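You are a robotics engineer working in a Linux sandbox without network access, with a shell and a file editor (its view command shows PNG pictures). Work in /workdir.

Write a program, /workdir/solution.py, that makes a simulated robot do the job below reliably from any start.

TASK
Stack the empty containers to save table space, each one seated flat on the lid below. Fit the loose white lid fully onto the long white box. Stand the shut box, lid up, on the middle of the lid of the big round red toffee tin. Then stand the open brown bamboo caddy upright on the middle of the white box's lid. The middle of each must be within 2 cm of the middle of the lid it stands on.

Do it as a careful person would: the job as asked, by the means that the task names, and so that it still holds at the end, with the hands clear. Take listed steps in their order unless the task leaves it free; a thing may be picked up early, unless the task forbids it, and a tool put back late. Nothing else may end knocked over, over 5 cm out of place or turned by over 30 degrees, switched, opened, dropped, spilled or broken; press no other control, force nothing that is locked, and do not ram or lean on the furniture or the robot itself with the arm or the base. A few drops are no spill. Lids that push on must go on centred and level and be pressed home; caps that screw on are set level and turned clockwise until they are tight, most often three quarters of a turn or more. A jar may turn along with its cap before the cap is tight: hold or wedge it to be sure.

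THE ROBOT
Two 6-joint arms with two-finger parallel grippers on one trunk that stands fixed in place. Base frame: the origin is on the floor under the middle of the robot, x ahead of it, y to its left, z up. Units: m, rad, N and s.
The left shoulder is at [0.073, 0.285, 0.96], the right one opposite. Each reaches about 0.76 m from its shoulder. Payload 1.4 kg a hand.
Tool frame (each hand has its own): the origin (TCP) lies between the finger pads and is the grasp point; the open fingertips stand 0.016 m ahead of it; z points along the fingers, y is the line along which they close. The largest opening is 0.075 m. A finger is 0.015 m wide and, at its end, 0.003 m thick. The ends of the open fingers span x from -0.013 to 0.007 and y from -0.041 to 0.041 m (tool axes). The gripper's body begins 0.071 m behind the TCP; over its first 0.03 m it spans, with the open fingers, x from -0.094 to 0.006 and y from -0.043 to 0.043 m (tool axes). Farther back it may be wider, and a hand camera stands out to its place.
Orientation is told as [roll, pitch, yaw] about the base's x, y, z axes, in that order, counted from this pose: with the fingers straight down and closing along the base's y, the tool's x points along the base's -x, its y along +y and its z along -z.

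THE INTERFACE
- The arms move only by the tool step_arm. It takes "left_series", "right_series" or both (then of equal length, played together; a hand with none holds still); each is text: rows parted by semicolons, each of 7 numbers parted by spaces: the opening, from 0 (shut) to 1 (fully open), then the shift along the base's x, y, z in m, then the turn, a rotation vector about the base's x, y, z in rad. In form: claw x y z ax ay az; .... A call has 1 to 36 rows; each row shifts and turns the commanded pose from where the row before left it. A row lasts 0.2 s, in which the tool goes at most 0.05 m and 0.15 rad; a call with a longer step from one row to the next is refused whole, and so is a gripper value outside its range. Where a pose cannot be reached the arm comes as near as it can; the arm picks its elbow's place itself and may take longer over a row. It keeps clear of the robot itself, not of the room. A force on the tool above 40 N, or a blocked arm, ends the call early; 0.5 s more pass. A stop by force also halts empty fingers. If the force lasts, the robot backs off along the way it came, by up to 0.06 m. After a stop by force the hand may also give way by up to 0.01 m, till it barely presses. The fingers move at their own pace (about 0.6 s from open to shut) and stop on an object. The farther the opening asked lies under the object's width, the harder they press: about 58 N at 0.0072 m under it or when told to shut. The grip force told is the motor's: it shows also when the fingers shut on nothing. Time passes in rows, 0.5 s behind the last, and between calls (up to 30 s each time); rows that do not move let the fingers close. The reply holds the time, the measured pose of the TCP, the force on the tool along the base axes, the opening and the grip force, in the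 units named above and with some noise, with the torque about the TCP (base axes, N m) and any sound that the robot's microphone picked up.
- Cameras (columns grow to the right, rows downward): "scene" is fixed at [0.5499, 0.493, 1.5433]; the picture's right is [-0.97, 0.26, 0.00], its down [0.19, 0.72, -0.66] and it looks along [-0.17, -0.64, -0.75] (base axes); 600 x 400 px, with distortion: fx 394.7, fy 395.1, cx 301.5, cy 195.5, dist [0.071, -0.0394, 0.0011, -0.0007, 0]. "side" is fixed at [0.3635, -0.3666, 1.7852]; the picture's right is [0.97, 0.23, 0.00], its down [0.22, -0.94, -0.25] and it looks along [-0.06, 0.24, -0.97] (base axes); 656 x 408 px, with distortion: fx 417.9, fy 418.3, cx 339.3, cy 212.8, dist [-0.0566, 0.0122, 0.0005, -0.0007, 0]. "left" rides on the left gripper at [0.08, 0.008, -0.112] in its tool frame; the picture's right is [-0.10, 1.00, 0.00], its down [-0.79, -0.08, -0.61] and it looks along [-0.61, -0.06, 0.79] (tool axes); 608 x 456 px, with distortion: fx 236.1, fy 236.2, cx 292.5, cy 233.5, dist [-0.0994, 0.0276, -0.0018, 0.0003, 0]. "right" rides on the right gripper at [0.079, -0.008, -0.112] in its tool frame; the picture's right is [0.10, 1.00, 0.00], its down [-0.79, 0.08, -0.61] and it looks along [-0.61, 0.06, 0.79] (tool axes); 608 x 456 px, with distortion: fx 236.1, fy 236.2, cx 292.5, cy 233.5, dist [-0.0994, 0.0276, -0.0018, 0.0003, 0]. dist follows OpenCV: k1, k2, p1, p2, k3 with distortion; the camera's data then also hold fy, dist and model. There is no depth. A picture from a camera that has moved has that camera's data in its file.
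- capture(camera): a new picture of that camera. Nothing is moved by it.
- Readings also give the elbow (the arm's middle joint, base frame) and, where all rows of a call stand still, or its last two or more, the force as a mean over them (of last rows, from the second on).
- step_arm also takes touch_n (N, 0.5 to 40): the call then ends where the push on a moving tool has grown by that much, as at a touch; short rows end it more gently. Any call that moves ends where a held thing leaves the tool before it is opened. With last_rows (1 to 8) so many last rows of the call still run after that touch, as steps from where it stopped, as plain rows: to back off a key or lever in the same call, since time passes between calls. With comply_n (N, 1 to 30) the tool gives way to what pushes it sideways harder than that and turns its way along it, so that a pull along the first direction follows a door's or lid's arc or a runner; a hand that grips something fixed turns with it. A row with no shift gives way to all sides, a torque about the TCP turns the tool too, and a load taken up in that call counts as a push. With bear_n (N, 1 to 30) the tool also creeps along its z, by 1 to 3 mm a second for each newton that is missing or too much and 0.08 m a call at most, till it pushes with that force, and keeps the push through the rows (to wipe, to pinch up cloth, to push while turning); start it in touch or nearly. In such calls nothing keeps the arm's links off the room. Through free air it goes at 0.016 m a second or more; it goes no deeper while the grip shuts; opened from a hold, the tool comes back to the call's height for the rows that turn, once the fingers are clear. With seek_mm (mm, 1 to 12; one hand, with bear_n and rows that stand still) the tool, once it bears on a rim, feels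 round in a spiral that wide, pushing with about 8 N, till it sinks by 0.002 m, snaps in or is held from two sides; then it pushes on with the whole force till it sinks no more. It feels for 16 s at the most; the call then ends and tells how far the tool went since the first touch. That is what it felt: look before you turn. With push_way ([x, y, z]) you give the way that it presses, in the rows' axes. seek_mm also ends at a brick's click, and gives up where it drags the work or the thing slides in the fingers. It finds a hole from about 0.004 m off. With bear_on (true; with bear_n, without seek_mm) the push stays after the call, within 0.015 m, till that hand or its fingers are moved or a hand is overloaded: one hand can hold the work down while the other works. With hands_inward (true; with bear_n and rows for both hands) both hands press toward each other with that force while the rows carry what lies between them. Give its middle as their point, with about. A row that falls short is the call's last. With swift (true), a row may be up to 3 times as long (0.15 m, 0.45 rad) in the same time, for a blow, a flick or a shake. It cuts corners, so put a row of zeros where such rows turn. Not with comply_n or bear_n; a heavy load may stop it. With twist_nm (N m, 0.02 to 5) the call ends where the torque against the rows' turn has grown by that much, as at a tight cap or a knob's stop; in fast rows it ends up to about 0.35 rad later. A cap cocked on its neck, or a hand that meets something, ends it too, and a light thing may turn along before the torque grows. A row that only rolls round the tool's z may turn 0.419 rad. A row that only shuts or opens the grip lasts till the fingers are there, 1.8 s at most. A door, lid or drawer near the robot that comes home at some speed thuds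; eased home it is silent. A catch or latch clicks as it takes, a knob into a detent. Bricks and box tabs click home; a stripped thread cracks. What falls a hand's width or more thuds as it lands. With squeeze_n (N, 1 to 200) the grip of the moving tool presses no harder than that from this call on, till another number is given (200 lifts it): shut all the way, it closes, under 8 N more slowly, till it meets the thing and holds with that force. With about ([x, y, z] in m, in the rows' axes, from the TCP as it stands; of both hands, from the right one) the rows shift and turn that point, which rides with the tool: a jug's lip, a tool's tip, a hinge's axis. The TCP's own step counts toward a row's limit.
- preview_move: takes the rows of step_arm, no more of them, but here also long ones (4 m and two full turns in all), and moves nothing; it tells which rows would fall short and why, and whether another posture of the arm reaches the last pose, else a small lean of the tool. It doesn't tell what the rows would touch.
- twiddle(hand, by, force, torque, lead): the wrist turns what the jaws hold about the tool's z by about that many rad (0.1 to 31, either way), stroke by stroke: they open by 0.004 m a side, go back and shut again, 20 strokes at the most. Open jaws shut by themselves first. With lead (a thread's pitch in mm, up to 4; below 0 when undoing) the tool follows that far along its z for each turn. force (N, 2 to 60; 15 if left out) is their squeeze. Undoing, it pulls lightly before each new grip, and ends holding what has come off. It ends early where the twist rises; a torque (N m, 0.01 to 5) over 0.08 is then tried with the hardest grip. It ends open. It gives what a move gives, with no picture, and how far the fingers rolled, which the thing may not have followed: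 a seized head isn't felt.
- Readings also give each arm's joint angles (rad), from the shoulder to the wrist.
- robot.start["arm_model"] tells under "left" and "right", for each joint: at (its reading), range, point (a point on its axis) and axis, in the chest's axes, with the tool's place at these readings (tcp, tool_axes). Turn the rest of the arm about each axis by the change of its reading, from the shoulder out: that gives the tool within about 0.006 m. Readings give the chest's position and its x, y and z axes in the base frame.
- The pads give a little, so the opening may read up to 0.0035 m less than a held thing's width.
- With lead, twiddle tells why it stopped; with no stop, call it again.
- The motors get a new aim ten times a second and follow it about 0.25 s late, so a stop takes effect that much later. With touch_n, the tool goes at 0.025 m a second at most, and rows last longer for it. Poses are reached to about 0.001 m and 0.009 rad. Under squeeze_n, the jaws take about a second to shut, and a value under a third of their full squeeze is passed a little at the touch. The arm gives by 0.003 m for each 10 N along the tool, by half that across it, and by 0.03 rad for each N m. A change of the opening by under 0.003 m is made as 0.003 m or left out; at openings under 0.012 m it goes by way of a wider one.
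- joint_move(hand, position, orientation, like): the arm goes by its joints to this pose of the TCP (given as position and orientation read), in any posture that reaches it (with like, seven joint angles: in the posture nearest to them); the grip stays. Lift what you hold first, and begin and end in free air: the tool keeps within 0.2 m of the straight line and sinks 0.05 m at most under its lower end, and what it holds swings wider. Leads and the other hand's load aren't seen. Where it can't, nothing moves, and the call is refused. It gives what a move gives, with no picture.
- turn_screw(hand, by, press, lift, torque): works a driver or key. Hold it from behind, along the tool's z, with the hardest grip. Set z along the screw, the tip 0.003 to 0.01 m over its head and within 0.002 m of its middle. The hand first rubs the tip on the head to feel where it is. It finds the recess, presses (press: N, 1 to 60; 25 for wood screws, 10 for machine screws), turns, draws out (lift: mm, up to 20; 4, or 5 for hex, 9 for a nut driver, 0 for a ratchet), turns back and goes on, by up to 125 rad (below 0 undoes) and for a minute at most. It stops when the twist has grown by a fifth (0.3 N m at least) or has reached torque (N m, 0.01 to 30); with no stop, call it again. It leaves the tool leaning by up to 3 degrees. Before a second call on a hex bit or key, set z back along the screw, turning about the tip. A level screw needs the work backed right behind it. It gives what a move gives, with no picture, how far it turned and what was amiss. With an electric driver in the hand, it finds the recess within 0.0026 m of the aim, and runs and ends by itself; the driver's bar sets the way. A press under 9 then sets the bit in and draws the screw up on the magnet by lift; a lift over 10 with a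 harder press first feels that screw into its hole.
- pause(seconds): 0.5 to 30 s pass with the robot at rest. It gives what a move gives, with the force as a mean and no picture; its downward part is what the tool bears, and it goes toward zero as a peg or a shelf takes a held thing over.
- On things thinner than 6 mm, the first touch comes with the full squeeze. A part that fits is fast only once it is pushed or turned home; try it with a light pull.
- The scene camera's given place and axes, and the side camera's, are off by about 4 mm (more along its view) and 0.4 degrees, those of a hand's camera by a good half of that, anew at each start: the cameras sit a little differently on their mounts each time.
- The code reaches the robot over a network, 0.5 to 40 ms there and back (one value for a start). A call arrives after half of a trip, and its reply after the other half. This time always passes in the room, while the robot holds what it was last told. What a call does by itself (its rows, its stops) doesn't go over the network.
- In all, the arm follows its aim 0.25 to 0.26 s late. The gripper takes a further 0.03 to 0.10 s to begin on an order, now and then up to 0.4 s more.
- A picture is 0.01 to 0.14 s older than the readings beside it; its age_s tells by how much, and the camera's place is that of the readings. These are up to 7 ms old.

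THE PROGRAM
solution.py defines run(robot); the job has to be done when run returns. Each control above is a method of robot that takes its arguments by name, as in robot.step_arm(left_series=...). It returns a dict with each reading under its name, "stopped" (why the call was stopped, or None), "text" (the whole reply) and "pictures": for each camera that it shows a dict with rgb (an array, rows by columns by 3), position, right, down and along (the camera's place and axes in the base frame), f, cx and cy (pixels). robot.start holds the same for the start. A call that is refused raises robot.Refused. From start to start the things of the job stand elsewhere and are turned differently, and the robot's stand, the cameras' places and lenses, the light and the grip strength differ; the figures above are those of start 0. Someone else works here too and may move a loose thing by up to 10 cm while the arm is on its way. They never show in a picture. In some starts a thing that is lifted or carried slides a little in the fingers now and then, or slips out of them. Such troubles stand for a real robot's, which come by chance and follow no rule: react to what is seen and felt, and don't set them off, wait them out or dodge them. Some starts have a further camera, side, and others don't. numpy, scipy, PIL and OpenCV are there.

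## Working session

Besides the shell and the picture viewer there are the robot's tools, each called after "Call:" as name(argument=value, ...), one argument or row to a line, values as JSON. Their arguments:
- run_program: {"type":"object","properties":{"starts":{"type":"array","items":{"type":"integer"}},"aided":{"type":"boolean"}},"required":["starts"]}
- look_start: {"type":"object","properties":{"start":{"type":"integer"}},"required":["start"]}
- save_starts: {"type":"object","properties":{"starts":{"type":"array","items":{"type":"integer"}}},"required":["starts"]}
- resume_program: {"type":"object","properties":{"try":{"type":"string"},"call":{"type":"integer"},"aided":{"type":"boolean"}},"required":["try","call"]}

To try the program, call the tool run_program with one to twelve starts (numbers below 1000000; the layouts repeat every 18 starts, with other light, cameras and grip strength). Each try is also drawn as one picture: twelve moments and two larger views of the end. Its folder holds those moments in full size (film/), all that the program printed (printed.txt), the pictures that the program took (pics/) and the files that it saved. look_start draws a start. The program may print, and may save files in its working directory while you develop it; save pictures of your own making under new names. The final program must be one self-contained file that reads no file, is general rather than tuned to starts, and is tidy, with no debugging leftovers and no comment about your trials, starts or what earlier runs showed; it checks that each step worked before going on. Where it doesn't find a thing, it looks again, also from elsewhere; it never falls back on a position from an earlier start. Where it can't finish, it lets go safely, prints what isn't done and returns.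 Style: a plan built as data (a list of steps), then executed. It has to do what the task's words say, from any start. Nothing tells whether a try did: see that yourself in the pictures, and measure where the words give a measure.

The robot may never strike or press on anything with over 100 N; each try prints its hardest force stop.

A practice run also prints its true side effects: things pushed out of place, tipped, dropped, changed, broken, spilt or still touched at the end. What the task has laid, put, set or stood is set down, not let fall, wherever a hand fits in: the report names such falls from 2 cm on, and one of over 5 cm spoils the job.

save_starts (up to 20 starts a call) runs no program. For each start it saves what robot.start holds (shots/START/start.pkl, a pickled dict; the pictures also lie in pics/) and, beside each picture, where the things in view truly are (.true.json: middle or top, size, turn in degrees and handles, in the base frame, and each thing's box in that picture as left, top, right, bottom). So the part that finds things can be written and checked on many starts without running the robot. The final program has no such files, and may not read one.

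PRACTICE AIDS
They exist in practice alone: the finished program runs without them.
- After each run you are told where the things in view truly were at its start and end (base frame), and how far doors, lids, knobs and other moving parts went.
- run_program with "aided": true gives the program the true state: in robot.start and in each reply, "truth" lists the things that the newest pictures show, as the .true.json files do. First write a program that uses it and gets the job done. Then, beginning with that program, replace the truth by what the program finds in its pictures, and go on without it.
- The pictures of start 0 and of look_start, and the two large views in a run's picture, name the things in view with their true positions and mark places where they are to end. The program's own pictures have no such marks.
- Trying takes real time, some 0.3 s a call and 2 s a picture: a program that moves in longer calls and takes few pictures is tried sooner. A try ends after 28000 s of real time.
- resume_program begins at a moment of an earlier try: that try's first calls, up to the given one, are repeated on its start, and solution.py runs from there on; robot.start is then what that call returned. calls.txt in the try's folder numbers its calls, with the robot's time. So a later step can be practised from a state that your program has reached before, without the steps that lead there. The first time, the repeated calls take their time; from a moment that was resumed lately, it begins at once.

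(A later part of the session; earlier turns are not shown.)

```bash
cd /workdir && cat build.sh && wc -l src/*.py && cat src/task.py
```

```text
#!/bin/bash
cd /workdir
cat src/motion.py src/vision.py src/things.py src/task.py > solution.py
[ "$1" = dev ] && cat src/debug.py >> solution.py
python -c "import ast;ast.parse(open('solution.py').read())" && wc -l solution.py
  146 src/aided.py
   72 src/debug.py
   13 src/e10.py
   18 src/e8.py
   11 src/e9.py
  235 src/motion.py
  148 src/motion_old.py
  487 src/task.py
   95 src/things.py
  201 src/vision.py
 1426 total


def rim_pinch(lean, side):
    """A pinch of the caddy's wall. Slanted fingers go in less deep, or the wall's curve would wedge them off."""
    return pose([0, 0.0435 * side, 0.111 + lean / 3000], tool_axes(0, lean))


Handling = namedtuple("Handling", "grips opening clearance squeeze gaps")
HANDLING = {
    LID: Handling([pose([0, 0, 0.0175], tool_axes(0))], OPENING, 0.025, 20, (0.058, 0.070)),
    SHUT: Handling([pose([0, 0, 0.028], tool_axes(0, lean)) for lean in range(10, 51, 5)], OPENING, 0.054, 20, (0.056, 0.070)),
    CADDY: Handling([rim_pinch(lean, side) for lean in range(30, 71, 5) for side in (1, -1)], 0.04, 0.04, 20, (0.001, 0.016)),
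}
FINGERTIPS = Handling([pose([0, 0, 0.076], tool_axes(0, lean)) for lean in (0, 10, 20)], 0.0, 0.012, None, None)
RAKE = Handling([pose([0, 0, 0.085], tool_axes(90, lean)) for lean in (25, 35, 45)], 0.06, 0.012, None, None)
APPROACH = ((0.11, 0.03), (0.035, 0.008), (0.0, 0.0015))
HEADROOM = 0.035
HELD = [0.006, 0.002, 0.006, 0.05, 0.15, 0.05]
NEARLY_KNOWN = [0.005, 0.005, 0.002, 0.012, 0.012, 0.015]
ASIDE = (0.24, 0.42, 1.10, -15, 10)
LOOKOUTS = ((0.30, 0.30, 1.02, -45, 15), ASIDE, (0.33, 0.18, 1.10, -10, 0), (0.42, 0.42, 1.05, -60, 0))
HAND_HULL = np.array([(x, side * y, z) for side in (1, 0.5, -0.5, -1) for x, y, z in (
    (0, 0.041, 0.016), (-0.03, 0.058, -0.03), (0.007, 0.058, -0.03), (-0.094, 0.07, -0.071), (0.007, 0.07, -0.071),
    (0.1, 0.03, -0.09), (0.1, 0.03, -0.14))])
TABLE_MIDDLE, TABLE_EDGE = pose([0.45, 0, TABLE]), 0.24
LEVELS = TABLE + np.cumsum([0, TIN.height, SHUT.height])
HOOKING = ((7, 14, 5, 6, -7), (7, 14, 5, 6, 8), (7, 14, -2, 6, 8), (4.5, 14, -3.5, 6, 8), (2, 14, -5.5, 6, 8),
           (0, 14, -6, 5, 8), (0, 14, -6, -2, 8), (0, 9, -6, -3.5, 7))
LEVELLING = ((0, 4.5, -6, -5, 6), (0, 0, -6, -5.5, 6.5))


class Hand(Arm):
    """An arm with its camera and with what it holds."""

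    def __init__(self, robot, name):
        super().__init__(robot, name)
        self.mount, self.mount_support = None, -1
        self.load = self.hold = self.taken_from = self.cruise = None

    def look(self):
        """Takes a picture; the open fingers in it tell how the camera sits on the hand."""
        reply = self.robot.capture(camera=self.name)
        self.listen(reply)
        view = View(reply["pictures"][self.name], RIDING)
        if self.gap > 0.07 or self.mount is None:
            tool, [(_, hits)] = fit(view, [(finger_edges(self.gap), "dark")], self.pose, [0.002] * 3 + [0.004] * 3, 0.005)
            if hits > self.mount_support:
                self.mount, self.mount_support = inv(tool) @ view.frame, hits
        view.frame = self.pose @ self.mount
        hide_gripper(view, self.pose, self.gap)
        return view

    def park(self, lookout=LOOKOUTS[0]):
        x, y, z, yaw, lean = lookout
        self.travel(pose([x, y * SIDE[self.name], z], tool_axes(yaw * SIDE[self.name], lean)))

    def travel(self, goal):
        if np.abs(goal - self.pose).max() > 0.03:
            self.swing(goal)

    @property
    def carried(self):
        return self.pose @ self.hold

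    def check_grip(self):
        narrowest, widest = HANDLING[self.load].gaps
        if not narrowest < self.gap < widest:
            raise Setback("the %s is not in the fingers" % self.load.name)

    def look_past_load(self):
        """Measures anew how the load lies in the fingers, and gives the view of what is round it."""
        self.check_grip()
        view = self.look()
        grade, T = match(view, self.load, self.carried, HELD, pivot=inv(self.hold)[:3, 3])
        if grade:
            self.hold = inv(self.pose) @ T
        view.hide(apply(self.carried, self.load.corners), 5)
        return view

    def bring(self, T, pace=0.004, tolerance=0.006):
        """Brings the load to a pose, leaning it a little toward the arm if that is what it takes to get there."""
        across = facing(self.name, T)[:3, 1]
        for lean in np.radians([0, 3, 6, 9]):
            goal = pose(T[:3, 3], rotmat(-lean * across) @ T[:3, :3]) @ inv(self.hold)
            if reach_margin(self.name, goal) > 0.03:
                return self.reach(goal, pace, tolerance)
        raise Setback("the %s cannot be brought that far" % self.load.name)

    def release(self):
        """Opens a little and lifts before it opens fully, so that no finger drags the thing along."""
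        handling, self.load = HANDLING[self.load], None
        self.glide(self.pose)
        self.grip(min(self.gap + 0.012, OPENING))
        self.glide(raised(self.pose, 0.008))
        self.grip(handling.opening)
        self.reach(raised(self.pose, handling.clearance - 0.003))
        self.withdraw(backed(self.pose, 0.05))

    @property
    def laden(self):
        return self.load is not None and self.gap > 0.001

    def rise(self):
        self.withdraw(raised(self.pose, max(0, self.cruise - self.carried[2, 3])))

    def carry_back(self):
        """Takes the load back at the height at which it came."""
        spot = self.taken_from
        if apart(self.carried, spot) > 0.02:
            self.rise()
            self.withdraw(raised(spot, self.cruise - spot[2, 3]) @ inv(self.hold))
        self.bring(raised(spot, 0.012), 0.008)

    def clear_away(self):
        if self.pose[2, 3] < TABLE + 0.2:
            self.withdraw(raised(self.pose, TABLE + 0.22 - self.pose[2, 3]))
        self.park()


def persist(action):
    """Tries a move up to three times and puts up with its failing."""
    for _ in range(3):
        with suppress(Setback):
            return action()


def comfort(name, poses):
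    """How far the worst of the poses lies within an arm's reach, a little less for a wrist that is bent sideways."""
    margin = min(reach_margin(name, T) for T in poses)
    return min(margin, 0.1 + 0.5 * margin, 0.3) - 0.03 * abs(inverse_kinematics(name, poses[0])[0][4])


def hooked(box, side, pitch, roll, end, flank, depth):
    """The lid tilted (degrees) toward a corner of the box, which it overlaps at the end and flank and in depth (mm)."""
    R = turn("x", -roll * side) @ turn("y", -pitch)
    corner = np.array([-65 - end, (31 + flank) * side, 52 - depth]) / 1000
    return box @ pose(corner - R @ [-0.0655, 0.0315 * side, 0], R)


def station(name, spot, grip, clearance, distance):
    """The pose from which a hand looks at a thing that it is to take."""
    T = backed(above(spot, clearance) @ grip, distance)
    return within_reach(name, T) if distance else T


def triangulate(views, kind, guess):
    """Gives a thing's pose as seen from the middle of the tin's lid. A view tells little along its line of sight."""
    found = [(grade, inv(lid) @ T, (T[:3, 3] - view.eye) @ lid[:3, :3]) for view, lid in views
             for grade, T in [locate(view, kind, lid @ guess, 0.08 if kind.long else 0.15, FIXED)] if grade]
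    if not found:
        return None
    first = best(found)[1]
    terms = [(grade * (np.eye(3) - 0.9 * np.outer(ray, ray) / (ray @ ray)), T[:3, 3]) for grade, T, ray in found if apart(T, first) < 0.025]
    return pose(np.linalg.solve(sum(W for W, _ in terms), sum(W @ p for W, p in terms)), first[:3, :3])


class Job:
    def __init__(self, robot):
        self.robot = robot
        self.hands = {name: Hand(robot, name) for name in SIDE}
        self.fixed = [name for name in robot.start["pictures"] if name not in SIDE]
        self.places, self.stacked, self.tried = {}, {}, Counter()
        self.too_far = 0.475

    def other(self, hand):
        return next(h for h in self.hands.values() if h is not hand)

    def place(self, kind):
        if kind not in self.places:
            raise Setback("the %s is not to be found" % kind.name)
        return self.places[kind]

    def sight(self, view, kind, guess):
        grade, T = locate(view, kind, guess)
        if not grade:
            raise Setback("the %s is not where it was" % kind.name)
        self.places[kind] = kind.turned_like(T, guess)
        return self.places[kind]

    def look_round(self, hands):
        return [View(self.robot.capture(camera=name)["pictures"][name]) for name in self.fixed] + [hand.look() for hand in hands]

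    def survey(self):
        """Finds all things afresh, from one lookout after the other till none is missing."""
        views = []
        for lookout in LOOKOUTS:
            for hand in self.hands.values():
                hand.park(lookout)
                hand.grip(OPENING)
            views += self.look_round(self.hands.values())
            self.recognise(views)
            if {TIN, CADDY} <= set(self.places) and (SHUT in self.places or {BOX, LID} <= set(self.places)):
                break
        for hand in self.hands.values():
            hand.park()

    def recognise(self, views):
        def find(kind):
            found = [(grade * (1 if view.spread == FIXED else 0.55), T, view) for view in views
                     for grade, T in [locate(view, kind, TABLE_MIDDLE, 0.6)]
                     if grade > kind.share + 0.1 and T[0, 3] > TABLE_EDGE and self.gap_to_others(kind, T[None, :3, 3]) > 0.015]
            if found:
                self.places[kind] = best((grade + (sum(apart(T, U) < 0.05 for _, U, _ in found) > 1), T) for grade, T, _ in found)[1]
            return [(view, apply(T, kind.corners)) for _, T, view in found]

        self.places, views = {}, deepcopy(views)
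        in_front = find(TIN) + find(CADDY)
        if self.lid_is_home() and TIN in self.places:
            self.inspect(views)
        for view, corners in in_front:
            view.hide(corners)
        if SHUT in self.places or self.lid_is_home() and find(SHUT):
            return
        if not find(BOX):
            find(SHUT)
        elif find(LID):
            for hand in self.hands.values():
                hand.heard = ""

    def round_tin(self, views):
        """Pairs the views that show the tin with the middle of its lid as each of them has it."""
        tin = pose(self.place(TIN)[:3, 3])
        found = [(view, TIN.turned_like(T, tin)) for view in views for grade, T in [locate(view, TIN, tin)] if grade]
        if not found:
            raise Setback("the tin is not where it was")
        self.places[TIN] = found[0][1]
        return [(view, above(T, TIN.height)) for view, T in found]

    def inspect(self, views):
        """Measures what stands on the tin. Under the caddy the box hardly shows, so it then keeps its last measure."""
        views, box = self.round_tin(views), self.stacked.get(SHUT)
        caddy = None if box is None or CADDY in self.places else triangulate(views, CADDY, above(box, SHUT.height))
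        if caddy is None:
            box = triangulate(views, SHUT, np.eye(4) if box is None else box)
        self.stacked = {kind: T for kind, T in ((SHUT, box), (CADDY, caddy)) if T is not None}
        self.places.update({kind: views[0][1] @ T for kind, T in self.stacked.items()})

    def gap_to_others(self, kind, points):
        return min((other.distance(apply(inv(T), points)).min() for other, T in self.places.items() if other is not kind), default=1)

    def crowding(self, kind, tool):
        """How deep the hand at a pose comes into the room round the other things."""
        return max(0, 0.015 - self.gap_to_others(kind, apply(tool, HAND_HULL)))

    def plan(self, kind, handling, courses):
        """Chooses the hand, the grip, the way round to take a thing and the course to go with it."""
        spots = [spun(upright(self.place(kind)), yaw) for yaw in range(0, 360, 180 if kind.long else 15)]
        options = []
        for (name, hand), grip in product(self.hands.items(), handling.grips):
            takings = [comfort(name, [spot @ grip, raised(spot @ grip, handling.clearance)]) - 10 * self.crowding(kind, spot @ grip)
                       for spot in spots]
            goings = [comfort(name, [T @ grip for T in course]) for course in courses]
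            for (spot, taking), (course, going) in product(zip(spots, takings), zip(courses, goings)):
                effort = 0.35 * np.arccos(-grip[2, 2]) - 0.02 * spot[:3, 0] @ course[0][:3, 0] + 0.03 * self.tried[name, id(grip)]
                options.append((min(taking, going) + 0.2 * max(taking, going) - effort, hand, grip, spot, course))
        _, hand, grip, spot, course = best(options)
        if min(reach_margin(hand.name, T @ grip) for T in (spot, *course)) < 0:
            raise Setback("the %s is out of reach" % kind.name)
        self.tried[hand.name, id(grip)] += 1
        return hand, grip, spot, course

    def approach(self, kind, handling, courses):
        """Brings a hand to a thing in ever smaller moves with a look after each; begins anew if the thing was moved."""
        for _ in range(4):
            hand, grip, spot, course = self.plan(kind, handling, courses)
            self.other(hand).park(ASIDE)
            hand.grip(handling.opening)
            hand.swing(station(hand.name, spot, grip, handling.clearance, APPROACH[0][0]))
            if self.close_in(hand, kind, grip, spot, handling.clearance):
                return hand, course
            hand.withdraw(raised(hand.pose, max(0, TABLE + 0.2 - hand.pose[2, 3])))
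        raise Setback("the %s does not stay in its place" % kind.name)

    def close_in(self, hand, kind, grip, spot, clearance):
        for stage, (distance, tolerance) in enumerate(APPROACH):
            for attempt in range(4):
                if stage or attempt:
                    hand.glide(station(hand.name, spot, grip, clearance, distance), 0.012 if distance else 0.004)
                before, spot = spot, self.sight(hand.look(), kind, spot)
                if apart(before, spot) > (0.045, 0.02, 0.01)[stage]:
                    return False
                if apart(hand.pose, station(hand.name, spot, grip, clearance, distance)) < tolerance:
                    break
        goal = raised(above(spot, clearance) @ grip, -clearance)
        for height in np.arange(0.005, clearance - 0.01, 0.02)[::-1]:
            hand.glide(raised(goal, height))
        hand.reach(goal, 0.003, 0.002)
        return True

    def take(self, kind, courses):
        """Picks a thing up and lifts it; gives the hand and the first pose of its course, in that arm's reckoning of height and plumb."""
        handling = HANDLING[kind]
        hand, course = self.approach(kind, handling, courses)
        hand.load, hand.taken_from = kind, self.places.pop(kind)
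        self.stacked.pop(kind, None)
        hand.hold = inv(hand.pose) @ hand.taken_from
        outset = raised(course[0], min(hand.taken_from[2, 3] - LEVELS, key=abs)) @ inv(upright(hand.taken_from)) @ hand.taken_from
        hand.cruise = outset[2, 3]
        hand.grip(0, squeeze_n=handling.squeeze)
        hand.check_grip()
        hand.reach(raised(hand.pose, 0.02))
        hand.look_past_load()
        hand.rise()
        hand.check_grip()
        return hand, outset

    def overreach(self):
        """Gives the box, open or shut, and how far it can usefully be drawn in across its width."""
        kind = BOX if BOX in self.places else SHUT
        if kind not in self.places or kind in self.stacked:
            return kind, 0
        box = self.places[kind]
        inward = min(((arm_base(name) - box[:3, 3]) @ box[:3, :2] for name in SIDE), key=norm)
        if norm(inward) < self.too_far or abs(inward[1]) < abs(inward[0]):
            return kind, 0
        for length in np.arange(0, norm(inward) - self.too_far + 0.04, 0.005):
            if self.gap_to_others(kind, apply(box, kind.coarse.points + [0, length * np.sign(inward[1]), 0])) < 0.025:
                break
        return kind, length

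    def draw_box_in(self):
        """Reaches over the box with slanted fingers and draws it in by its far edge."""
        kind, length = self.overreach()
        box = upright(self.place(kind))
        hand, _ = self.approach(kind, RAKE, [[T @ pose([0, 0.055, z]) for z in (0, -0.032)] for T in (box, spun(box, 180))])
        outward = upright(self.places[kind])[:3, 1]
        outward *= np.sign(outward @ hand.pose[:3, 2])
        for move in (0.055 * outward, -0.032 * UP, -(length + 0.014) * outward, 0.012 * outward, 0.04 * UP):
            hand.reach(shifted(hand.pose, move))
        hand.withdraw(backed(raised(hand.pose, 0.03), 0.08))
        self.sight(hand.look(), kind, shifted(self.places[kind], -length * outward))

    def fit_lid(self):
        box = upright(self.place(BOX))
        hand, outset = self.take(LID, [[raised(T, 0.095), raised(T, 0.036)] for T in (box, spun(box, 180))])
        box, bias = raised(outset, -0.095), 0
        for _ in range(3):
            side = np.sign((arm_base(hand.name) - box[:3, 3]) @ box[:3, 1])
            hand.bring(box @ pose([0, 0.095 * side, 0.095]), 0.012)
            before, box = box, self.sight(hand.look_past_load(), BOX, box)
            depth = self.hook_lid(hand, box, side, bias) if apart(before, box) < 0.025 else None
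            if depth is not None:
                if depth > 0.0075:
                    break
                bias = np.clip(depth, -0.004, 0.004)
            if hand.hold[2, 3] > 0.026:
                raise Setback("the lid is sliding out of the fingers")
            hand.reach(raised(hand.pose, box[2, 3] + 0.095 - hand.carried[2, 3]), 0.008)
        else:
            self.too_far = np.clip(apart(box, pose(arm_base(hand.name))) - 0.02, 0.37, self.too_far)
            raise Setback("the lid does not go onto the box, which may need more room")
        lid = hand.carried
        hand.release()
        del self.places[BOX]
        self.sight(hand.look(), SHUT, above(lid, -0.036))

    def hook_lid(self, hand, box, side, bias):
        """Hooks the tilted lid over a corner of the box, draws it in, levels it and lets it down; gives how deep it went.

        A lid that came to rest on the rim before has told by what bias the pictures put the rim too high."""
        for _ in range(2):
            hand.bring(hooked(box, side, 7, 14, -16, 5, -12), 0.01)
            before, view = box, hand.look_past_load()
            grade, box = best(match(view, BOX, box @ pose([x, 0, 0]), NEARLY_KNOWN, least=0) for x in (0, -0.007, 0.007, -0.014, 0.014))
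            if not grade:
                return None
            if apart(before, box) < 0.005:
                break
        for stage in HOOKING:
            hand.bring(hooked(raised(box, -bias), side, *stage), tolerance=0.0025)
        for stage in LEVELLING:
            hand.glide(hooked(raised(box, -bias), side, *stage) @ inv(hand.hold), touching=True)
        hand.lower(0.024)
        hand.look_past_load()
        return BOX.height - (inv(box) @ hand.carried)[2, 3]

    def press_lid(self):
        box = upright(self.place(SHUT))
        hand, _ = self.approach(SHUT, FINGERTIPS, [[box]])
        start = hand.pose
        hand.lower(0.018)
        depth = 0
        try:
            while not self.lid_is_home() and hand.force[2] < 30 and depth < 0.08:
                hand.shift(-0.005)
                depth += 0.005
        finally:
            hand.shift(depth, 0.01)
        hand.withdraw(raised(start, 0.05))

    def watch(self, watcher):
        """Gives views of the stack from the fixed cameras and from a free hand, which stands off on its own side."""
        post = facing(watcher.name, pose(np.r_[self.place(TIN)[:2, 3], TABLE]))
        watcher.travel(post @ pose([-0.22, 0, 0.34], tool_axes(0, 34)))
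        return self.look_round([watcher])

    def seat_on_tin(self, hand, hover):
        """Aims a little short, since the arm gives way outward as it sets the box down."""
        tin = self.sight(hand.look_past_load(), TIN, above(hover, -HEADROOM - TIN.height))
        return facing(hand.name, tin) @ pose([-0.005, 0, TIN.height])

    def seat_on_box(self, hand, hover):
        hand.look_past_load()
        seat = above(self.stacked[SHUT], SHUT.height)
        guess = pose(seat[:3, 3] + HEADROOM * UP, hand.carried[:3, :3] @ hover[:3, :3].T)
        caddy = triangulate(self.round_tin(self.watch(self.other(hand))), CADDY, guess)
        if caddy is None:
            raise Setback("the caddy is not to be seen over the box")
        return pose((hand.carried + seat - caddy)[:3, 3], hover[:3, :3])

    def stack(self, kind, base, find_seat):
        """Stands a thing on the middle of a lid, steered by pictures that show both."""
        seat = upright(above(self.place(base), base.height))
        hand, hover = self.take(kind, [[raised(T, HEADROOM), T] for T in (facing(name, seat) for name in SIDE)])
        for _ in range(6):
            hand.bring(hover, 0.012 if apart(hover, hand.carried) > 0.03 else 0.004, 0.003)
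            seat = facing(hand.name, find_seat(hand, hover))
            hover = above(seat, HEADROOM)
            if apart(hover, hand.carried) < 0.005:
                break
        else:
            raise Setback("the %s does not come over the %s" % (kind.name, base.name))
        hand.bring(above(seat, 0.011), tolerance=0.003)
        if not hand.lower(0.035):
            raise Setback("the %s finds no rest" % kind.name)
        hand.release()
        if kind is CADDY:
            hand.park()
        else:
            self.stacked[kind] = pose([0, 0, 0], upright(seat)[:3, :3])
        self.inspect(self.watch(self.other(hand) if kind is CADDY else hand))
        if kind not in self.stacked:
            raise Setback("the %s is not to be seen on the %s" % (kind.name, base.name))

    def let_go(self):
        """Parks the empty hands; a thing that is still held is first set down where it was taken from."""
        for hand in sorted(self.hands.values(), key=lambda hand: hand.laden):
            if hand.load:
                persist(lambda: hand.play([np.zeros(6)] * 5))
                if hand.laden:
                    persist(hand.carry_back)
                if hand.laden:
                    persist(lambda: hand.lower(0.3))
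                with suppress(Setback):
                    hand.release()
            persist(hand.clear_away)

    def box_is_near(self):
        return self.overreach()[1] < 0.015

    def lid_is_on(self):
        return SHUT in self.places

    def lid_is_home(self):
        return any("snap" in hand.heard for hand in self.hands.values())

    def box_is_centred(self):
        return SHUT in self.stacked and apart(self.stacked[SHUT], np.eye(4)) < 0.012

    def caddy_is_centred(self):
        return CADDY in self.stacked and apart(self.stacked[CADDY], self.stacked[SHUT]) < 0.014


Step = namedtuple("Step", "name act check")
PLAN = [
    Step("draw the box within reach", Job.draw_box_in, Job.box_is_near),
    Step("fit the lid onto the box", Job.fit_lid, Job.lid_is_on),
    Step("press the lid home", Job.press_lid, Job.lid_is_home),
    Step("stand the box on the tin", lambda job: job.stack(SHUT, TIN, job.seat_on_tin), Job.box_is_centred),
    Step("stand the caddy on the box", lambda job: job.stack(CADDY, SHUT, job.seat_on_box), Job.caddy_is_centred),
]


def run(robot):
    job, tries = Job(robot), Counter()
    persist(job.survey)
    while (undone := [step for step in PLAN if not step.check(job)]) and tries[undone[0]] < 5:
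        step = undone[0]
        tries[step] += 1
        try:
            step.act(job)
        except Setback as trouble:
            print("%s: %s" % (step.name, trouble))
            job.let_go()
            persist(job.survey)
    job.let_go()
    print("not done: " + "; ".join(step.name for step in undone) if undone else "done")
```

```bash
cd /workdir && cat src/motion.py src/vision.py src/things.py
```

```text
"""Shuts the long white box, stands it on the toffee tin and stands the bamboo caddy on top."""
from collections import Counter, namedtuple
from contextlib import suppress
from copy import deepcopy
from itertools import islice, product

import cv2
import numpy as np
from numpy.linalg import inv, norm
from scipy.ndimage import correlate1d, map_coordinates
from scipy.spatial.transform import Rotation

TABLE = 0.75
UP = np.array([0.0, 0.0, 1.0])
FINGERS_DOWN = np.diag([-1.0, 1.0, -1.0])
SIDE = {"left": 1.0, "right": -1.0}
OPENING = 0.075
UPPER_ARM, FOREARM, FOREARM_BEND, WRIST, HAND, HAND_OFFSET = 0.264, 0.2522, 0.2402, 0.074, 0.1663, 0.044
JOINT_PLAY = np.array([0.0032, 0.0118, 0.0062, 0.0042, 0.004, 0.004])


def best(options):
    return max(options, key=lambda option: option[0])


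def turn(axis, degrees):
    return Rotation.from_euler(axis, degrees, degrees=True).as_matrix()


def rotvec(R):
    return Rotation.from_matrix(R).as_rotvec()


def rotmat(w):
    return Rotation.from_rotvec(w).as_matrix()


def pose(p, R=np.eye(3)):
    T = np.eye(4)
    T[:3, :3], T[:3, 3] = R, p
    return T


def shifted(T, d):
    return pose(T[:3, 3] + d, T[:3, :3])


def raised(T, dz):
    return shifted(T, dz * UP)


def spun(T, degrees):
    return T @ pose([0, 0, 0], turn("z", degrees))


def upright(T):
    return pose(T[:3, 3], turn("z", bearing(T[:3, 0])))


def above(T, height):
    return T @ pose([0, 0, height])


def backed(tool, distance):
    return tool @ pose([0, 0, -distance])


def apart(A, B):
    return norm(A[:2, 3] - B[:2, 3])


def bearing(direction):
    return np.degrees(np.arctan2(direction[1], direction[0]))


def apply(T, points):
    return np.asarray(points) @ T[:3, :3].T + T[:3, 3]


def tool_axes(yaw, lean=0.0):
    return turn("z", yaw) @ turn("y", -lean) @ FINGERS_DOWN


def between(A, B, n):
    w = rotvec(B[:3, :3] @ A[:3, :3].T)
    return [pose(A[:3, 3] + t * (B[:3, 3] - A[:3, 3]), rotmat(t * w) @ A[:3, :3]) for t in n]


def arm_base(hand):
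    return np.array([0.06, 0.3 * SIDE[hand], 0.96])


def inverse_kinematics(hand, T):
    R = T[:3, :3]
    wrist = T[:3, 3] - HAND * R[:, 2] - HAND_OFFSET * R[:, 0] - arm_base(hand)
    swing = np.arctan2(wrist[1], wrist[0])
    out, across = np.array([np.cos(swing), np.sin(swing), 0.0]), np.array([-np.sin(swing), np.cos(swing), 0.0])
    pitch = np.arctan2(-R[2, 2], R[:, 2] @ out)
    r, h = wrist @ out - 0.02 - WRIST * np.cos(pitch), wrist[2] + WRIST * np.sin(pitch)
    span = np.hypot(r, h)
    d = np.clip(span, 0.05, UPPER_ARM + FOREARM - 1e-6)
    shoulder = np.arctan2(r, h) - np.arccos((UPPER_ARM ** 2 + d * d - FOREARM ** 2) / (2 * UPPER_ARM * d))
    elbow = np.arccos((d * d - UPPER_ARM ** 2 - FOREARM ** 2) / (2 * UPPER_ARM * FOREARM)) + FOREARM_BEND
    unrolled = -np.sin(pitch) * out - np.cos(pitch) * UP
    roll = np.arctan2(R[:, 0] @ np.cross(R[:, 2], unrolled), R[:, 0] @ unrolled)
    sideways = np.arcsin(np.clip(R[:, 2] @ across, -1, 1))
    return np.array([swing, shoulder, elbow, pitch + np.pi / 2 - shoulder - elbow, sideways, roll]), span


def forward_kinematics(hand, q):
    swing, shoulder, elbow, flex, sideways, roll = q
    pitch, fore = shoulder + elbow + flex - np.pi / 2, shoulder + elbow - FOREARM_BEND
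    r = 0.02 + UPPER_ARM * np.sin(shoulder) + FOREARM * np.sin(fore) + WRIST * np.cos(pitch)
    h = UPPER_ARM * np.cos(shoulder) + FOREARM * np.cos(fore) - WRIST * np.sin(pitch)
    R = (Rotation.from_euler("ZY", [swing, pitch]) * Rotation.from_euler("ZX", [sideways, roll])).as_matrix() @ turn("y", 90)
    wrist = arm_base(hand) + [r * np.cos(swing), r * np.sin(swing), h]
    return pose(wrist + HAND * R[:, 2] + HAND_OFFSET * R[:, 0], R)


def reach_margin(hand, T):
    q, span = inverse_kinematics(hand, T)
    return min(10 * (UPPER_ARM + FOREARM - span), 10 * (span - 0.22), 1.536 - abs(q[3]), 1.536 - abs(q[4]), 2.059 - abs(q[5]))


def within_reach(hand, T):
    """Draws a pose in toward the arm's base as far as it takes to lie well within reach."""
    inward = (arm_base(hand) - T[:3, 3]) * [1, 1, 0]
    return max((shifted(T, d * inward / norm(inward)) for d in np.arange(0, 0.1, 0.005)), key=lambda P: min(reach_margin(hand, P), 0.3))


def facing(hand, T):
    """Spins a pose till its x points away from the arm's base."""
    return spun(T, bearing((T[:3, 3] - arm_base(hand)) @ T[:3, :3]))


class Setback(Exception):
    """A step cannot go on as it was begun."""


class Arm:
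    """Moves one arm. Its joints stay behind their aim by some play, so the aim is set ahead by that much."""

    def __init__(self, robot, name):
        self.robot, self.name = robot, name
        self.lead, self.strain = np.zeros(6), np.zeros(6)
        self.claw, self.heard = 1.0, ""
        self.read(robot.start)

    def read(self, reply):
        R = Rotation.from_euler("xyz", reply[self.name + "_orientation"]).as_matrix() @ FINGERS_DOWN
        self.pose = pose(reply[self.name + "_position"], R)
        self.gap = reply[self.name + "_finger_gap"]
        self.force = np.array(reply[self.name + "_ft_force"])
        self.listen(reply)

    def listen(self, reply):
        self.heard += " ".join(line for line in reply["text"].split("\n") if line.startswith("heard"))

    def play(self, steps, **options):
        for i in range(0, len(steps), 36):
            rows = "; ".join(" ".join("%.5f" % v for v in (self.claw, *s)) for s in steps[i:i + 36])
            try:
                reply = self.robot.step_arm(**{self.name + "_series": rows}, **options)
            except self.robot.Refused as refusal:
                raise Setback(refusal) from refusal
            self.read(reply)
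            if reply["stopped"]:
                self.lead, self.strain = np.zeros(6), np.zeros(6)
                raise Setback(reply["stopped"])

    def follow(self, joints, touching=False):
        """Goes along joint positions. What a touch holds back is kept as strain, which the next move takes out."""
        previous = inverse_kinematics(self.name, self.pose)[0]
        aim, steps = forward_kinematics(self.name, previous + self.lead + self.strain), []
        for q in joints:
            self.lead = np.clip(self.lead + 8 * (q - previous), -JOINT_PLAY, JOINT_PLAY)
            new = forward_kinematics(self.name, q + self.lead)
            step = np.r_[new[:3, 3] - aim[:3, 3], rotvec(new[:3, :3] @ aim[:3, :3].T)]
            parts = int(max(norm(step[:3]) / 0.048, norm(step[3:]) / 0.145)) + 1
            steps += [step / parts] * parts
            previous, aim = q, new
        self.play(steps)
        behind = self.lead + previous - inverse_kinematics(self.name, self.pose)[0]
        self.lead = np.clip(behind, -JOINT_PLAY, JOINT_PLAY)
        self.strain = (behind - self.lead) * touching

    def timing(self, goal, pace):
        d, w = goal[:3, 3] - self.pose[:3, 3], rotvec(goal[:3, :3] @ self.pose[:3, :3].T)
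        n = int(max(norm(d), 0.2 * norm(w)) / pace) + 1
        t = np.arange(1, n + 1) / n
        return t - 0.6 * np.sin(2 * np.pi * t) / (2 * np.pi) if pace > 0.006 else t

    def glide(self, goal, pace=0.004, touching=False):
        self.follow([inverse_kinematics(self.name, T)[0] for T in between(self.pose, goal, self.timing(goal, pace))], touching)

    def swing(self, goal, pace=0.025):
        a, b = (inverse_kinematics(self.name, T)[0] for T in (self.pose, goal))
        self.follow([a + t * (b - a) for t in self.timing(goal, pace)])

    def reach(self, goal, pace=0.004, tolerance=0.006):
        for _ in range(4):
            self.glide(goal, pace)
            miss = goal[:3, 3] - self.pose[:3, 3]
            pressing = miss[2] < 0 and self.force[2] > 10
            if norm(miss) < tolerance:
                return
            if pressing:
                break
        if pressing or norm(miss) > 3 * tolerance:
            raise Setback("the %s hand is held up" % self.name)

    def withdraw(self, goal):
        self.reach(within_reach(self.name, goal), 0.01)

    def lower(self, most):
        """Goes straight down in short steps, and tells whether something held the hand up. A jerk is no touch."""
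        goal = self.pose
        for _ in range(round(most / 0.003)):
            height, goal = self.pose[2, 3], raised(goal, -0.003)
            self.glide(goal, 0.002, touching=True)
            sunk, short = height - self.pose[2, 3], self.pose[2, 3] - goal[2, 3]
            if not -0.002 < sunk < 0.0075:
                goal, self.strain = raised(goal, short), np.zeros(6)
            elif sunk < 0.0015 and short > 0.0035:
                return True
        return False

    def shift(self, dz, pace=0.003):
        n = int(abs(dz) / pace) + 1
        self.play([[0, 0, dz / n, 0, 0, 0]] * n)

    def grip(self, gap, **options):
        if gap / OPENING != self.claw:
            self.claw = gap / OPENING
            self.play([np.zeros(6)] * 3, **options)


class Edges:
    """Points along a thing's edges, with each edge's direction and the normals of the two faces that meet in it."""

    def __init__(self, segments, spacing=0.005):
        rows = []
        for a, b, first, second in segments:
            a, b = np.array(a, float), np.array(b, float)
            length = norm(b - a)
            n = max(1, round(length / spacing))
            rows += [(a + (b - a) * (i + 0.5) / n, (b - a) / length, first, second) for i in range(n)]
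        self.points, self.directions, self.first, self.second = np.array(rows, float).transpose(1, 0, 2)
        self.outward = self.first + self.second
        self.outward /= norm(self.outward, axis=1, keepdims=True)

    def outline(self, eye):
        rays = eye - self.points
        return np.sum(rays * self.first, -1) * np.sum(rays * self.second, -1) < 0


def rectangle(length, width):
    return np.array([[1, 1, 0], [-1, 1, 0], [-1, -1, 0], [1, -1, 0]]) * [length / 2, width / 2, 0]


def circle(radius, n=40):
    angles = np.arange(n) * 2 * np.pi / n
    return radius * np.column_stack([np.cos(angles), np.sin(angles), np.zeros(n)])


def prism(corners, low, high, ends=(-1, 1)):
    following = np.roll(corners, -1, axis=0)
    normals = np.cross(following - corners, UP)
    normals /= norm(normals, axis=1, keepdims=True)
    segments = []
    for a, b, normal, before in zip(corners, following, normals, np.roll(normals, 1, axis=0)):
        segments.append((a + low * UP, a + high * UP, before, normal))
        segments += [(a + z * UP, b + z * UP, normal, end * UP) for end, z in ((-1, low), (1, high)) if end in ends]
    return segments


def stroke(points, facing):
    """A line on a face that looks along facing; it is always part of the outline, and its inside lies on its left."""
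    points, facing = np.array(points), np.array(facing)
    normals = np.cross(np.diff(points, axis=0), facing)
    return [(a, b, facing + 0.01 * n, -facing + 0.01 * n) for a, b, n in zip(points, points[1:], normals)]


def loop(corners, height):
    return stroke(np.vstack([corners, corners[:1]]) + height * UP, UP)


def ramp(value, zero, one):
    return np.clip((value - zero) / (one - zero), 0, 1)


def disc(radius):
    return cv2.getStructuringElement(cv2.MORPH_ELLIPSE, (2 * int(radius) + 1,) * 2)


FIXED = [0.012, 0.012, 0.003, 0.007, 0.007, 0.1]
RIDING = [0.012, 0.012, 0.012, 0.05, 0.05, 0.1]
TABLE_POINTS = np.array([(x, y, TABLE) for x in np.arange(0.3, 0.8, 0.01) for y in np.arange(-0.5, 0.6, 0.01)])
STEP = np.array([0.06, 0.14, 0.25, 0.33, 0.22, 0, -0.22, -0.33, -0.25, -0.14, -0.06])
RIDGE = np.array([-0.15, -0.2, -0.15, 0.0, 0.3, 0.4, 0.3, 0.0, -0.15, -0.2, -0.15])


class View:
    """A picture as maps of the colours that matter, taken relative to the table's colour."""

    def __init__(self, picture, spread=FIXED):
        self.spread = spread
        self.frame = pose(picture["position"], rotmat(rotvec(np.column_stack([picture[k] for k in ("right", "down", "along")]))))
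        self.focal = np.array([picture["f"], picture.get("fy", picture["f"])])
        self.centre = np.array([picture["cx"], picture["cy"]])
        self.lens = picture.get("dist", np.zeros(5))
        rgb = cv2.GaussianBlur(picture["rgb"].astype(np.float32), (0, 0), 0.8) + 3
        burnt = ramp(rgb.max(2), 248, 256)
        self.clear = np.pad(np.ones(np.subtract(burnt.shape, 6), np.uint8), 3)
        rgb /= self.table_colour(rgb)
        light = rgb.mean(2)
        ruddy, golden = np.log(rgb[..., 0] / rgb[..., 1]), np.log(rgb[..., 1] / rgb[..., 2])
        warm = ruddy + golden
        red = ramp(ruddy - golden, 0.15, 0.4) * ramp(ruddy, 0.2, 0.4)
        brown = ramp(golden, 0.04, 0.15) * ramp(ruddy, 0.12, 0.25) * ramp(light, 0.5, 0.3) * (1 - red)
        self.maps = {
            "card": ramp(warm, 0.01, 0.09) * ramp(warm, 0.3, 0.2) * ramp(light, 0.15, 0.25) * (1 - burnt),
            "red": cv2.morphologyEx(red, cv2.MORPH_OPEN, disc(0.002 * self.focal[0] / max(self.eye[2] - TABLE - 0.08, 0.12))),
            "brown": cv2.morphologyEx(brown, cv2.MORPH_CLOSE, disc(5)),
            "ink": ramp(ruddy, 0.0, 0.4) * 3 * ramp(light, 0.2, 0.3),
            "print": ramp(ruddy, 0.2, 0.3) * ramp(light, 0.12, 0.2),
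            "dark": ramp(light, 0.9, 0.15),
        }

    def table_colour(self, rgb):
        pixels = self.project(TABLE_POINTS)
        columns, rows = np.int32(pixels[self.sees(pixels)].T.round())
        colours = cv2.blur(rgb, (3, 3))[rows, columns] if len(rows) > 100 else rgb[::8, ::8].reshape(-1, 3)
        colours = colours[np.argsort(colours.max(1))[:max(100, np.sum(colours.max(1) < 248))]]
        colours = colours[colours.mean(1) > 0.6 * np.percentile(colours.mean(1), 95)]
        tint = np.log(colours[:, 0] / colours[:, 2])
        return np.median(colours[tint < np.percentile(tint, 25) + 0.035], axis=0)

    @property
    def eye(self):
        return self.frame[:3, 3]

    def project(self, points):
        p = (points - self.eye) @ self.frame[:3, :3]
        flat = p[..., :2] / np.maximum(p[..., 2:], 1e-3)
        flat *= np.minimum(1, 2.2 / (norm(flat, axis=-1, keepdims=True) + 1e-9))
        x, y = flat[..., 0], flat[..., 1]
        k1, k2, p1, p2, k3 = self.lens
        r2 = x * x + y * y
        scale = 1 + r2 * (k1 + r2 * (k2 + r2 * k3))
        bent = np.stack([x * scale + 2 * p1 * x * y + p2 * (r2 + 2 * x * x), y * scale + p1 * (r2 + 2 * y * y) + 2 * p2 * x * y], -1)
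        return bent * self.focal + self.centre

    def sample(self, image, pixels):
        return map_coordinates(image, [pixels[..., 1], pixels[..., 0]], order=1, output=np.float32)

    def sees(self, pixels):
        return self.sample(self.clear, pixels) > 0.99

    def mean(self, colour, points):
        """How much of a colour there is at those of the points that are in view."""
        pixels = self.project(points)
        seen = self.sees(pixels)
        return np.mean(self.sample(self.maps[colour], pixels[seen])) if seen.any() else np.nan

    def hide(self, points, margin=3):
        hull = cv2.convexHull(np.int32(self.project(points).round()))
        cv2.fillConvexPoly(self.clear, hull, 0)
        cv2.polylines(self.clear, [hull], True, 0, 2 * margin)

    def trace(self, edges, colour, T, reach):
        """Looks across each outline point for the edge in the picture; gives points, normals, pixels and strengths."""
        chosen = edges.outline(apply(inv(T), self.eye))
        points = edges.points[chosen]
        at, ahead, out = (self.project(apply(T, points + 1e-4 * d)) for d in (0, edges.directions[chosen], edges.outward[chosen]))
        along = (ahead - at) / (norm(ahead - at, axis=1, keepdims=True) + 1e-12)
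        normals = along[:, ::-1] * [1, -1]
        normals *= np.sign(np.sum(normals * (out - at), axis=1, keepdims=True))
        seen = self.sees(at)
        points, at, along, normals = points[seen], at[seen], along[seen], normals[seen]
        offsets = np.arange(-reach - 3, reach + 3.1, 0.5)
        line = at[:, None] + offsets[:, None] * normals[:, None]
        profile = np.mean([self.sample(self.maps[colour], line + s * along[:, None]) for s in (-1.5, 0, 1.5)], axis=0)
        kernel = RIDGE if colour == "ink" else STEP
        response = (correlate1d(profile, kernel, axis=1) * self.sees(line))[:, 5:-5]
        offsets = offsets[5:-5]
        top = 1 + np.argmax((response * (1 - 0.4 * (offsets / reach) ** 2))[:, 1:-1], axis=1)
        before, peak, after = (response[np.arange(len(top)), top + i] for i in (-1, 0, 1))
        found = offsets[top] + np.clip(0.25 * (after - before) / np.maximum(2 * peak - before - after, 1e-6), -0.5, 0.5)
        return points, normals, at + found[:, None] * normals, ramp(peak, 0.12, 0.35)


def fit(view, marks, guess, spread, slack, pivot=(0, 0, 0)):
    """Shifts a thing's pose and turns it about a pivot, within the given spread, till its marks lie on the picture's edges.

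    Gives the pose and, for each mark, how many of its points are in view and how many of them lie on an edge."""
    def nudged(c):
        return guess @ pose(c[:3] + pivot, rotmat(c[3:])) @ inv(pose(pivot))

    def misfit(c):
        return np.sum((view.project(apply(nudged(c), points)) - pixels) * normals, axis=1)

    change, spread = np.zeros(6), np.asarray(spread, float)
    pixel = norm(apply(guess, marks[0][0].points.mean(0)) - view.eye) / view.focal[0]
    for reach in np.maximum(2, np.geomspace(slack, 0.001, 6) // pixel):
        traces = [view.trace(edges, colour, nudged(change), reach) for edges, colour in marks]
        points, normals, pixels, strength = (np.concatenate(part) for part in zip(*traces))
        for scale in (0.5, 0.3, 0.25):
            error = misfit(change)
            slope = np.column_stack([(misfit(change + 1e-5 * e) - error) / 1e-5 for e in np.eye(6)])
            weight = strength / (1 + (error / (scale * reach + 0.2)) ** 2) ** 2 / (0.6 * reach) ** 2
            change -= np.linalg.solve(slope.T * weight @ slope + np.diag(spread ** -2), slope.T @ (weight * error) + change / spread ** 2)
    hits = np.split(strength * (np.abs(misfit(change)) < 0.7 * reach), np.cumsum([len(t[0]) for t in traces])[:-1])
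    return nudged(change), [(len(h), float(h.sum())) for h in hits]


FINGER_BACK = np.array([[0.0061, 0.0217, -0.0448], [0.0061, 0.0075, -0.0104], [0.0061, 0.0031, 0.0152], [0.0061, 0.0006, 0.0152]])
FINGER_FACE = np.array([[0.0061, 0.0006, 0.0152], [-0.007, 0.0006, 0.0152], [-0.0396, 0.0006, -0.0308]])
FINGER_ROOT = np.array([[0.007, 0.026, -0.06], [-0.055, 0.0, -0.06], [-0.055, 0.026, -0.06], [0.007, 0.0, -0.06]])
PALM = np.array([[x, y, z] for x in (0.008, -0.09) for y in (-0.06, 0.06) for z in (-0.061, -0.13)])


def finger(points, gap, side):
    return (points + [0, gap / 2, 0]) * [1, side, 1]


def finger_edges(gap):
    lines = [(finger(line, gap, side)[::side], np.multiply(facing, [1, side, 1]))
             for side in (1, -1) for line, facing in ((FINGER_BACK, [1, 0, 0]), (FINGER_FACE, [0, -1, 0]))]
    return Edges([segment for line in lines for segment in stroke(*line)], 0.003)


def hide_gripper(view, tool, gap):
    view.hide(apply(tool, PALM))
    for side in (1, -1):
        view.hide(apply(tool, finger(np.vstack([FINGER_BACK, FINGER_FACE, FINGER_ROOT]), gap, side)), 2)


class Kind:
    """What a thing looks like, in a frame whose origin is the middle of its underside."""

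    def __init__(self, name, colour, shell, probes, details=(), hollow=0, long=False, slack=0.012, share=0.5):
        self.name, self.colour, self.probes, self.hollow = name, colour, probes, hollow
        self.slack, self.share = slack, share
        self.marks = [(Edges(shell), colour), *details]
        self.coarse = Edges(shell, 0.015)
        self.corners = np.array([end for segment in shell for end in segment[:2]])
        self.height = max(edges.points[:, 2].max() for edges, _ in self.marks)
        middle = self.height / 2 * UP
        self.core = np.vstack([middle + s * (self.coarse.points - middle) for s in (0.35, 0.7)])
        self.long = long
        self.yaws = range(0, 180, 6) if long else [0]

    def distance(self, points):
        """Roughly how far points, given in the thing's frame, lie outside it."""
        length, width, _ = self.corners.max(0)
        beside = np.max(np.abs(points[:, :2]) - [length, width], axis=1) if self.long else norm(points[:, :2], axis=1) - width
        return np.maximum(beside, points[:, 2] - self.height)

    def turned_like(self, T, other):
        """Of the poses in which the thing looks the same, the one that is turned most like another."""
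        angle = bearing(other[:3, 0] @ T[:3, :3])
        return spun(T, 180 * round(angle / 180) if self.long else angle)


def label(height):
    return [(Edges(loop(rectangle(0.0465, 0.0278), height), 0.004), "ink")]


LID_PLAN, BOX_PLAN = rectangle(0.134, 0.066), rectangle(0.130, 0.062)
LID = Kind("lid", "card", prism(LID_PLAN, 0, 0.018), circle(0.028, 10) + 0.016 * UP, label(0.018), hollow=-1, long=True)
BOX = Kind("box", "card", prism(BOX_PLAN, 0, 0.052), circle(0.022, 10) + 0.045 * UP,
           [(Edges(loop(rectangle(0.127, 0.059), 0.052)), "dark")], hollow=1, long=True)
SHUT = Kind("shut box", "card", prism(BOX_PLAN, 0, 0.036, [-1]) + prism(LID_PLAN, 0.036, 0.054, [1]),
            circle(0.028, 10) + 0.052 * UP, label(0.054), long=True)
TIN = Kind("tin", "red", prism(circle(0.095, 60), 0.062, 0.076), circle(0.085, 16) + 0.079 * UP,
           [(Edges(loop(circle(0.075)[::-1], 0.079), 0.012), "red")], slack=0.025, share=0.3)
CADDY = Kind("caddy", "brown", prism(circle(0.045, 32), 0, 0.136), np.vstack([circle(0.035, 6) + z * UP for z in (0.03, 0.1)]),
             slack=0.025, share=0.4)


def contrast(view, kind, places, R):
    """For each place, how much more of the thing's colour lies just inside its outline than just outside."""
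    edges = kind.coarse
    i, j = np.nonzero(edges.outline(((view.eye - places) @ R)[:, None]))
    points, out = places[i] + edges.points[j] @ R.T, 0.005 * edges.outward[j] @ R.T
    inner, outer = view.project(points - out), view.project(points + out)
    gain = (view.sample(view.maps[kind.colour], inner) - view.sample(view.maps[kind.colour], outer)) * view.sees(outer)
    return np.bincount(i, gain, len(places)) / (np.bincount(i, minlength=len(places)) + 1)


def search(view, kind, near, radius):
    """Gives the likeliest poses of a thing that stands in the plane of a given pose and round it, best first."""
    steps = np.arange(-radius, radius + 0.001, 0.006)
    places = apply(near, [(x, y, 0) for x in steps for y in steps if np.hypot(x, y) <= radius])
    turns = [near[:3, :3] @ turn("z", yaw) for yaw in kind.yaws]
    pixels = view.project(places[:, None] + kind.probes)
    seen = view.sees(pixels)
    cover = (view.sample(view.maps[kind.colour], pixels) * seen).sum(1) / (seen.sum(1) + 1)
    places = places[np.argsort(-cover)[:min(np.sum(cover > 0.35), 12000 // len(kind.yaws) + 400)]]
    if len(places) == 0:
        return
    scores = np.array([contrast(view, kind, places, R) for R in turns])
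    while scores.max() > 0.1:
        k, i = np.unravel_index(np.argmax(scores), scores.shape)
        yield pose(places[i], turns[k])
        scores[:, norm(places - places[i], axis=1) < 0.03] = 0


def match(view, kind, guess, spread, least=0.2, pivot=(0, 0, 0)):
    """Fits a thing near a guess; gives a grade from 0 (it is not there) to 1, and the pose.

    Shade tells a hollow thing from a closed one, except from close by, where the hand casts its own.
    Glare can wipe out a lid's outline, but leaves its label."""
    T, support = fit(view, kind.marks, guess, spread, kind.slack, pivot)
    eye = apply(inv(T), view.eye)
    whole, in_view, hits = np.sum([(edges.outline(eye).sum(), *counts)
                                   for (edges, colour), counts in zip(kind.marks, support) if colour != "ink"], axis=0)
    shade = view.mean("dark", apply(T, kind.probes)) - 0.3 if norm(eye) > 0.25 else 0
    stained = kind.colour == "card" and view.mean("print", apply(T, kind.core)) > 0.1
    labelled = any(colour == "ink" and found > 0.8 * len(edges.points) for (edges, colour), (_, found) in zip(kind.marks, support))
    outlined = hits >= max(kind.share * in_view, least * whole, 5)
    if not (outlined or labelled) or kind.hollow * shade < 0 or stained:
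        return 0.0, T
    return max(2 * hits / (in_view + whole), 0.65 * labelled), T


def locate(view, kind, guess, radius=0.13, spread=None):
    """Gives the best grade and pose of a thing that stands within a radius of a guess."""
    guesses = [guess, *islice(search(view, kind, guess, radius), 3)]
    return best(match(view, kind, T, spread or view.spread) for T in guesses)
```

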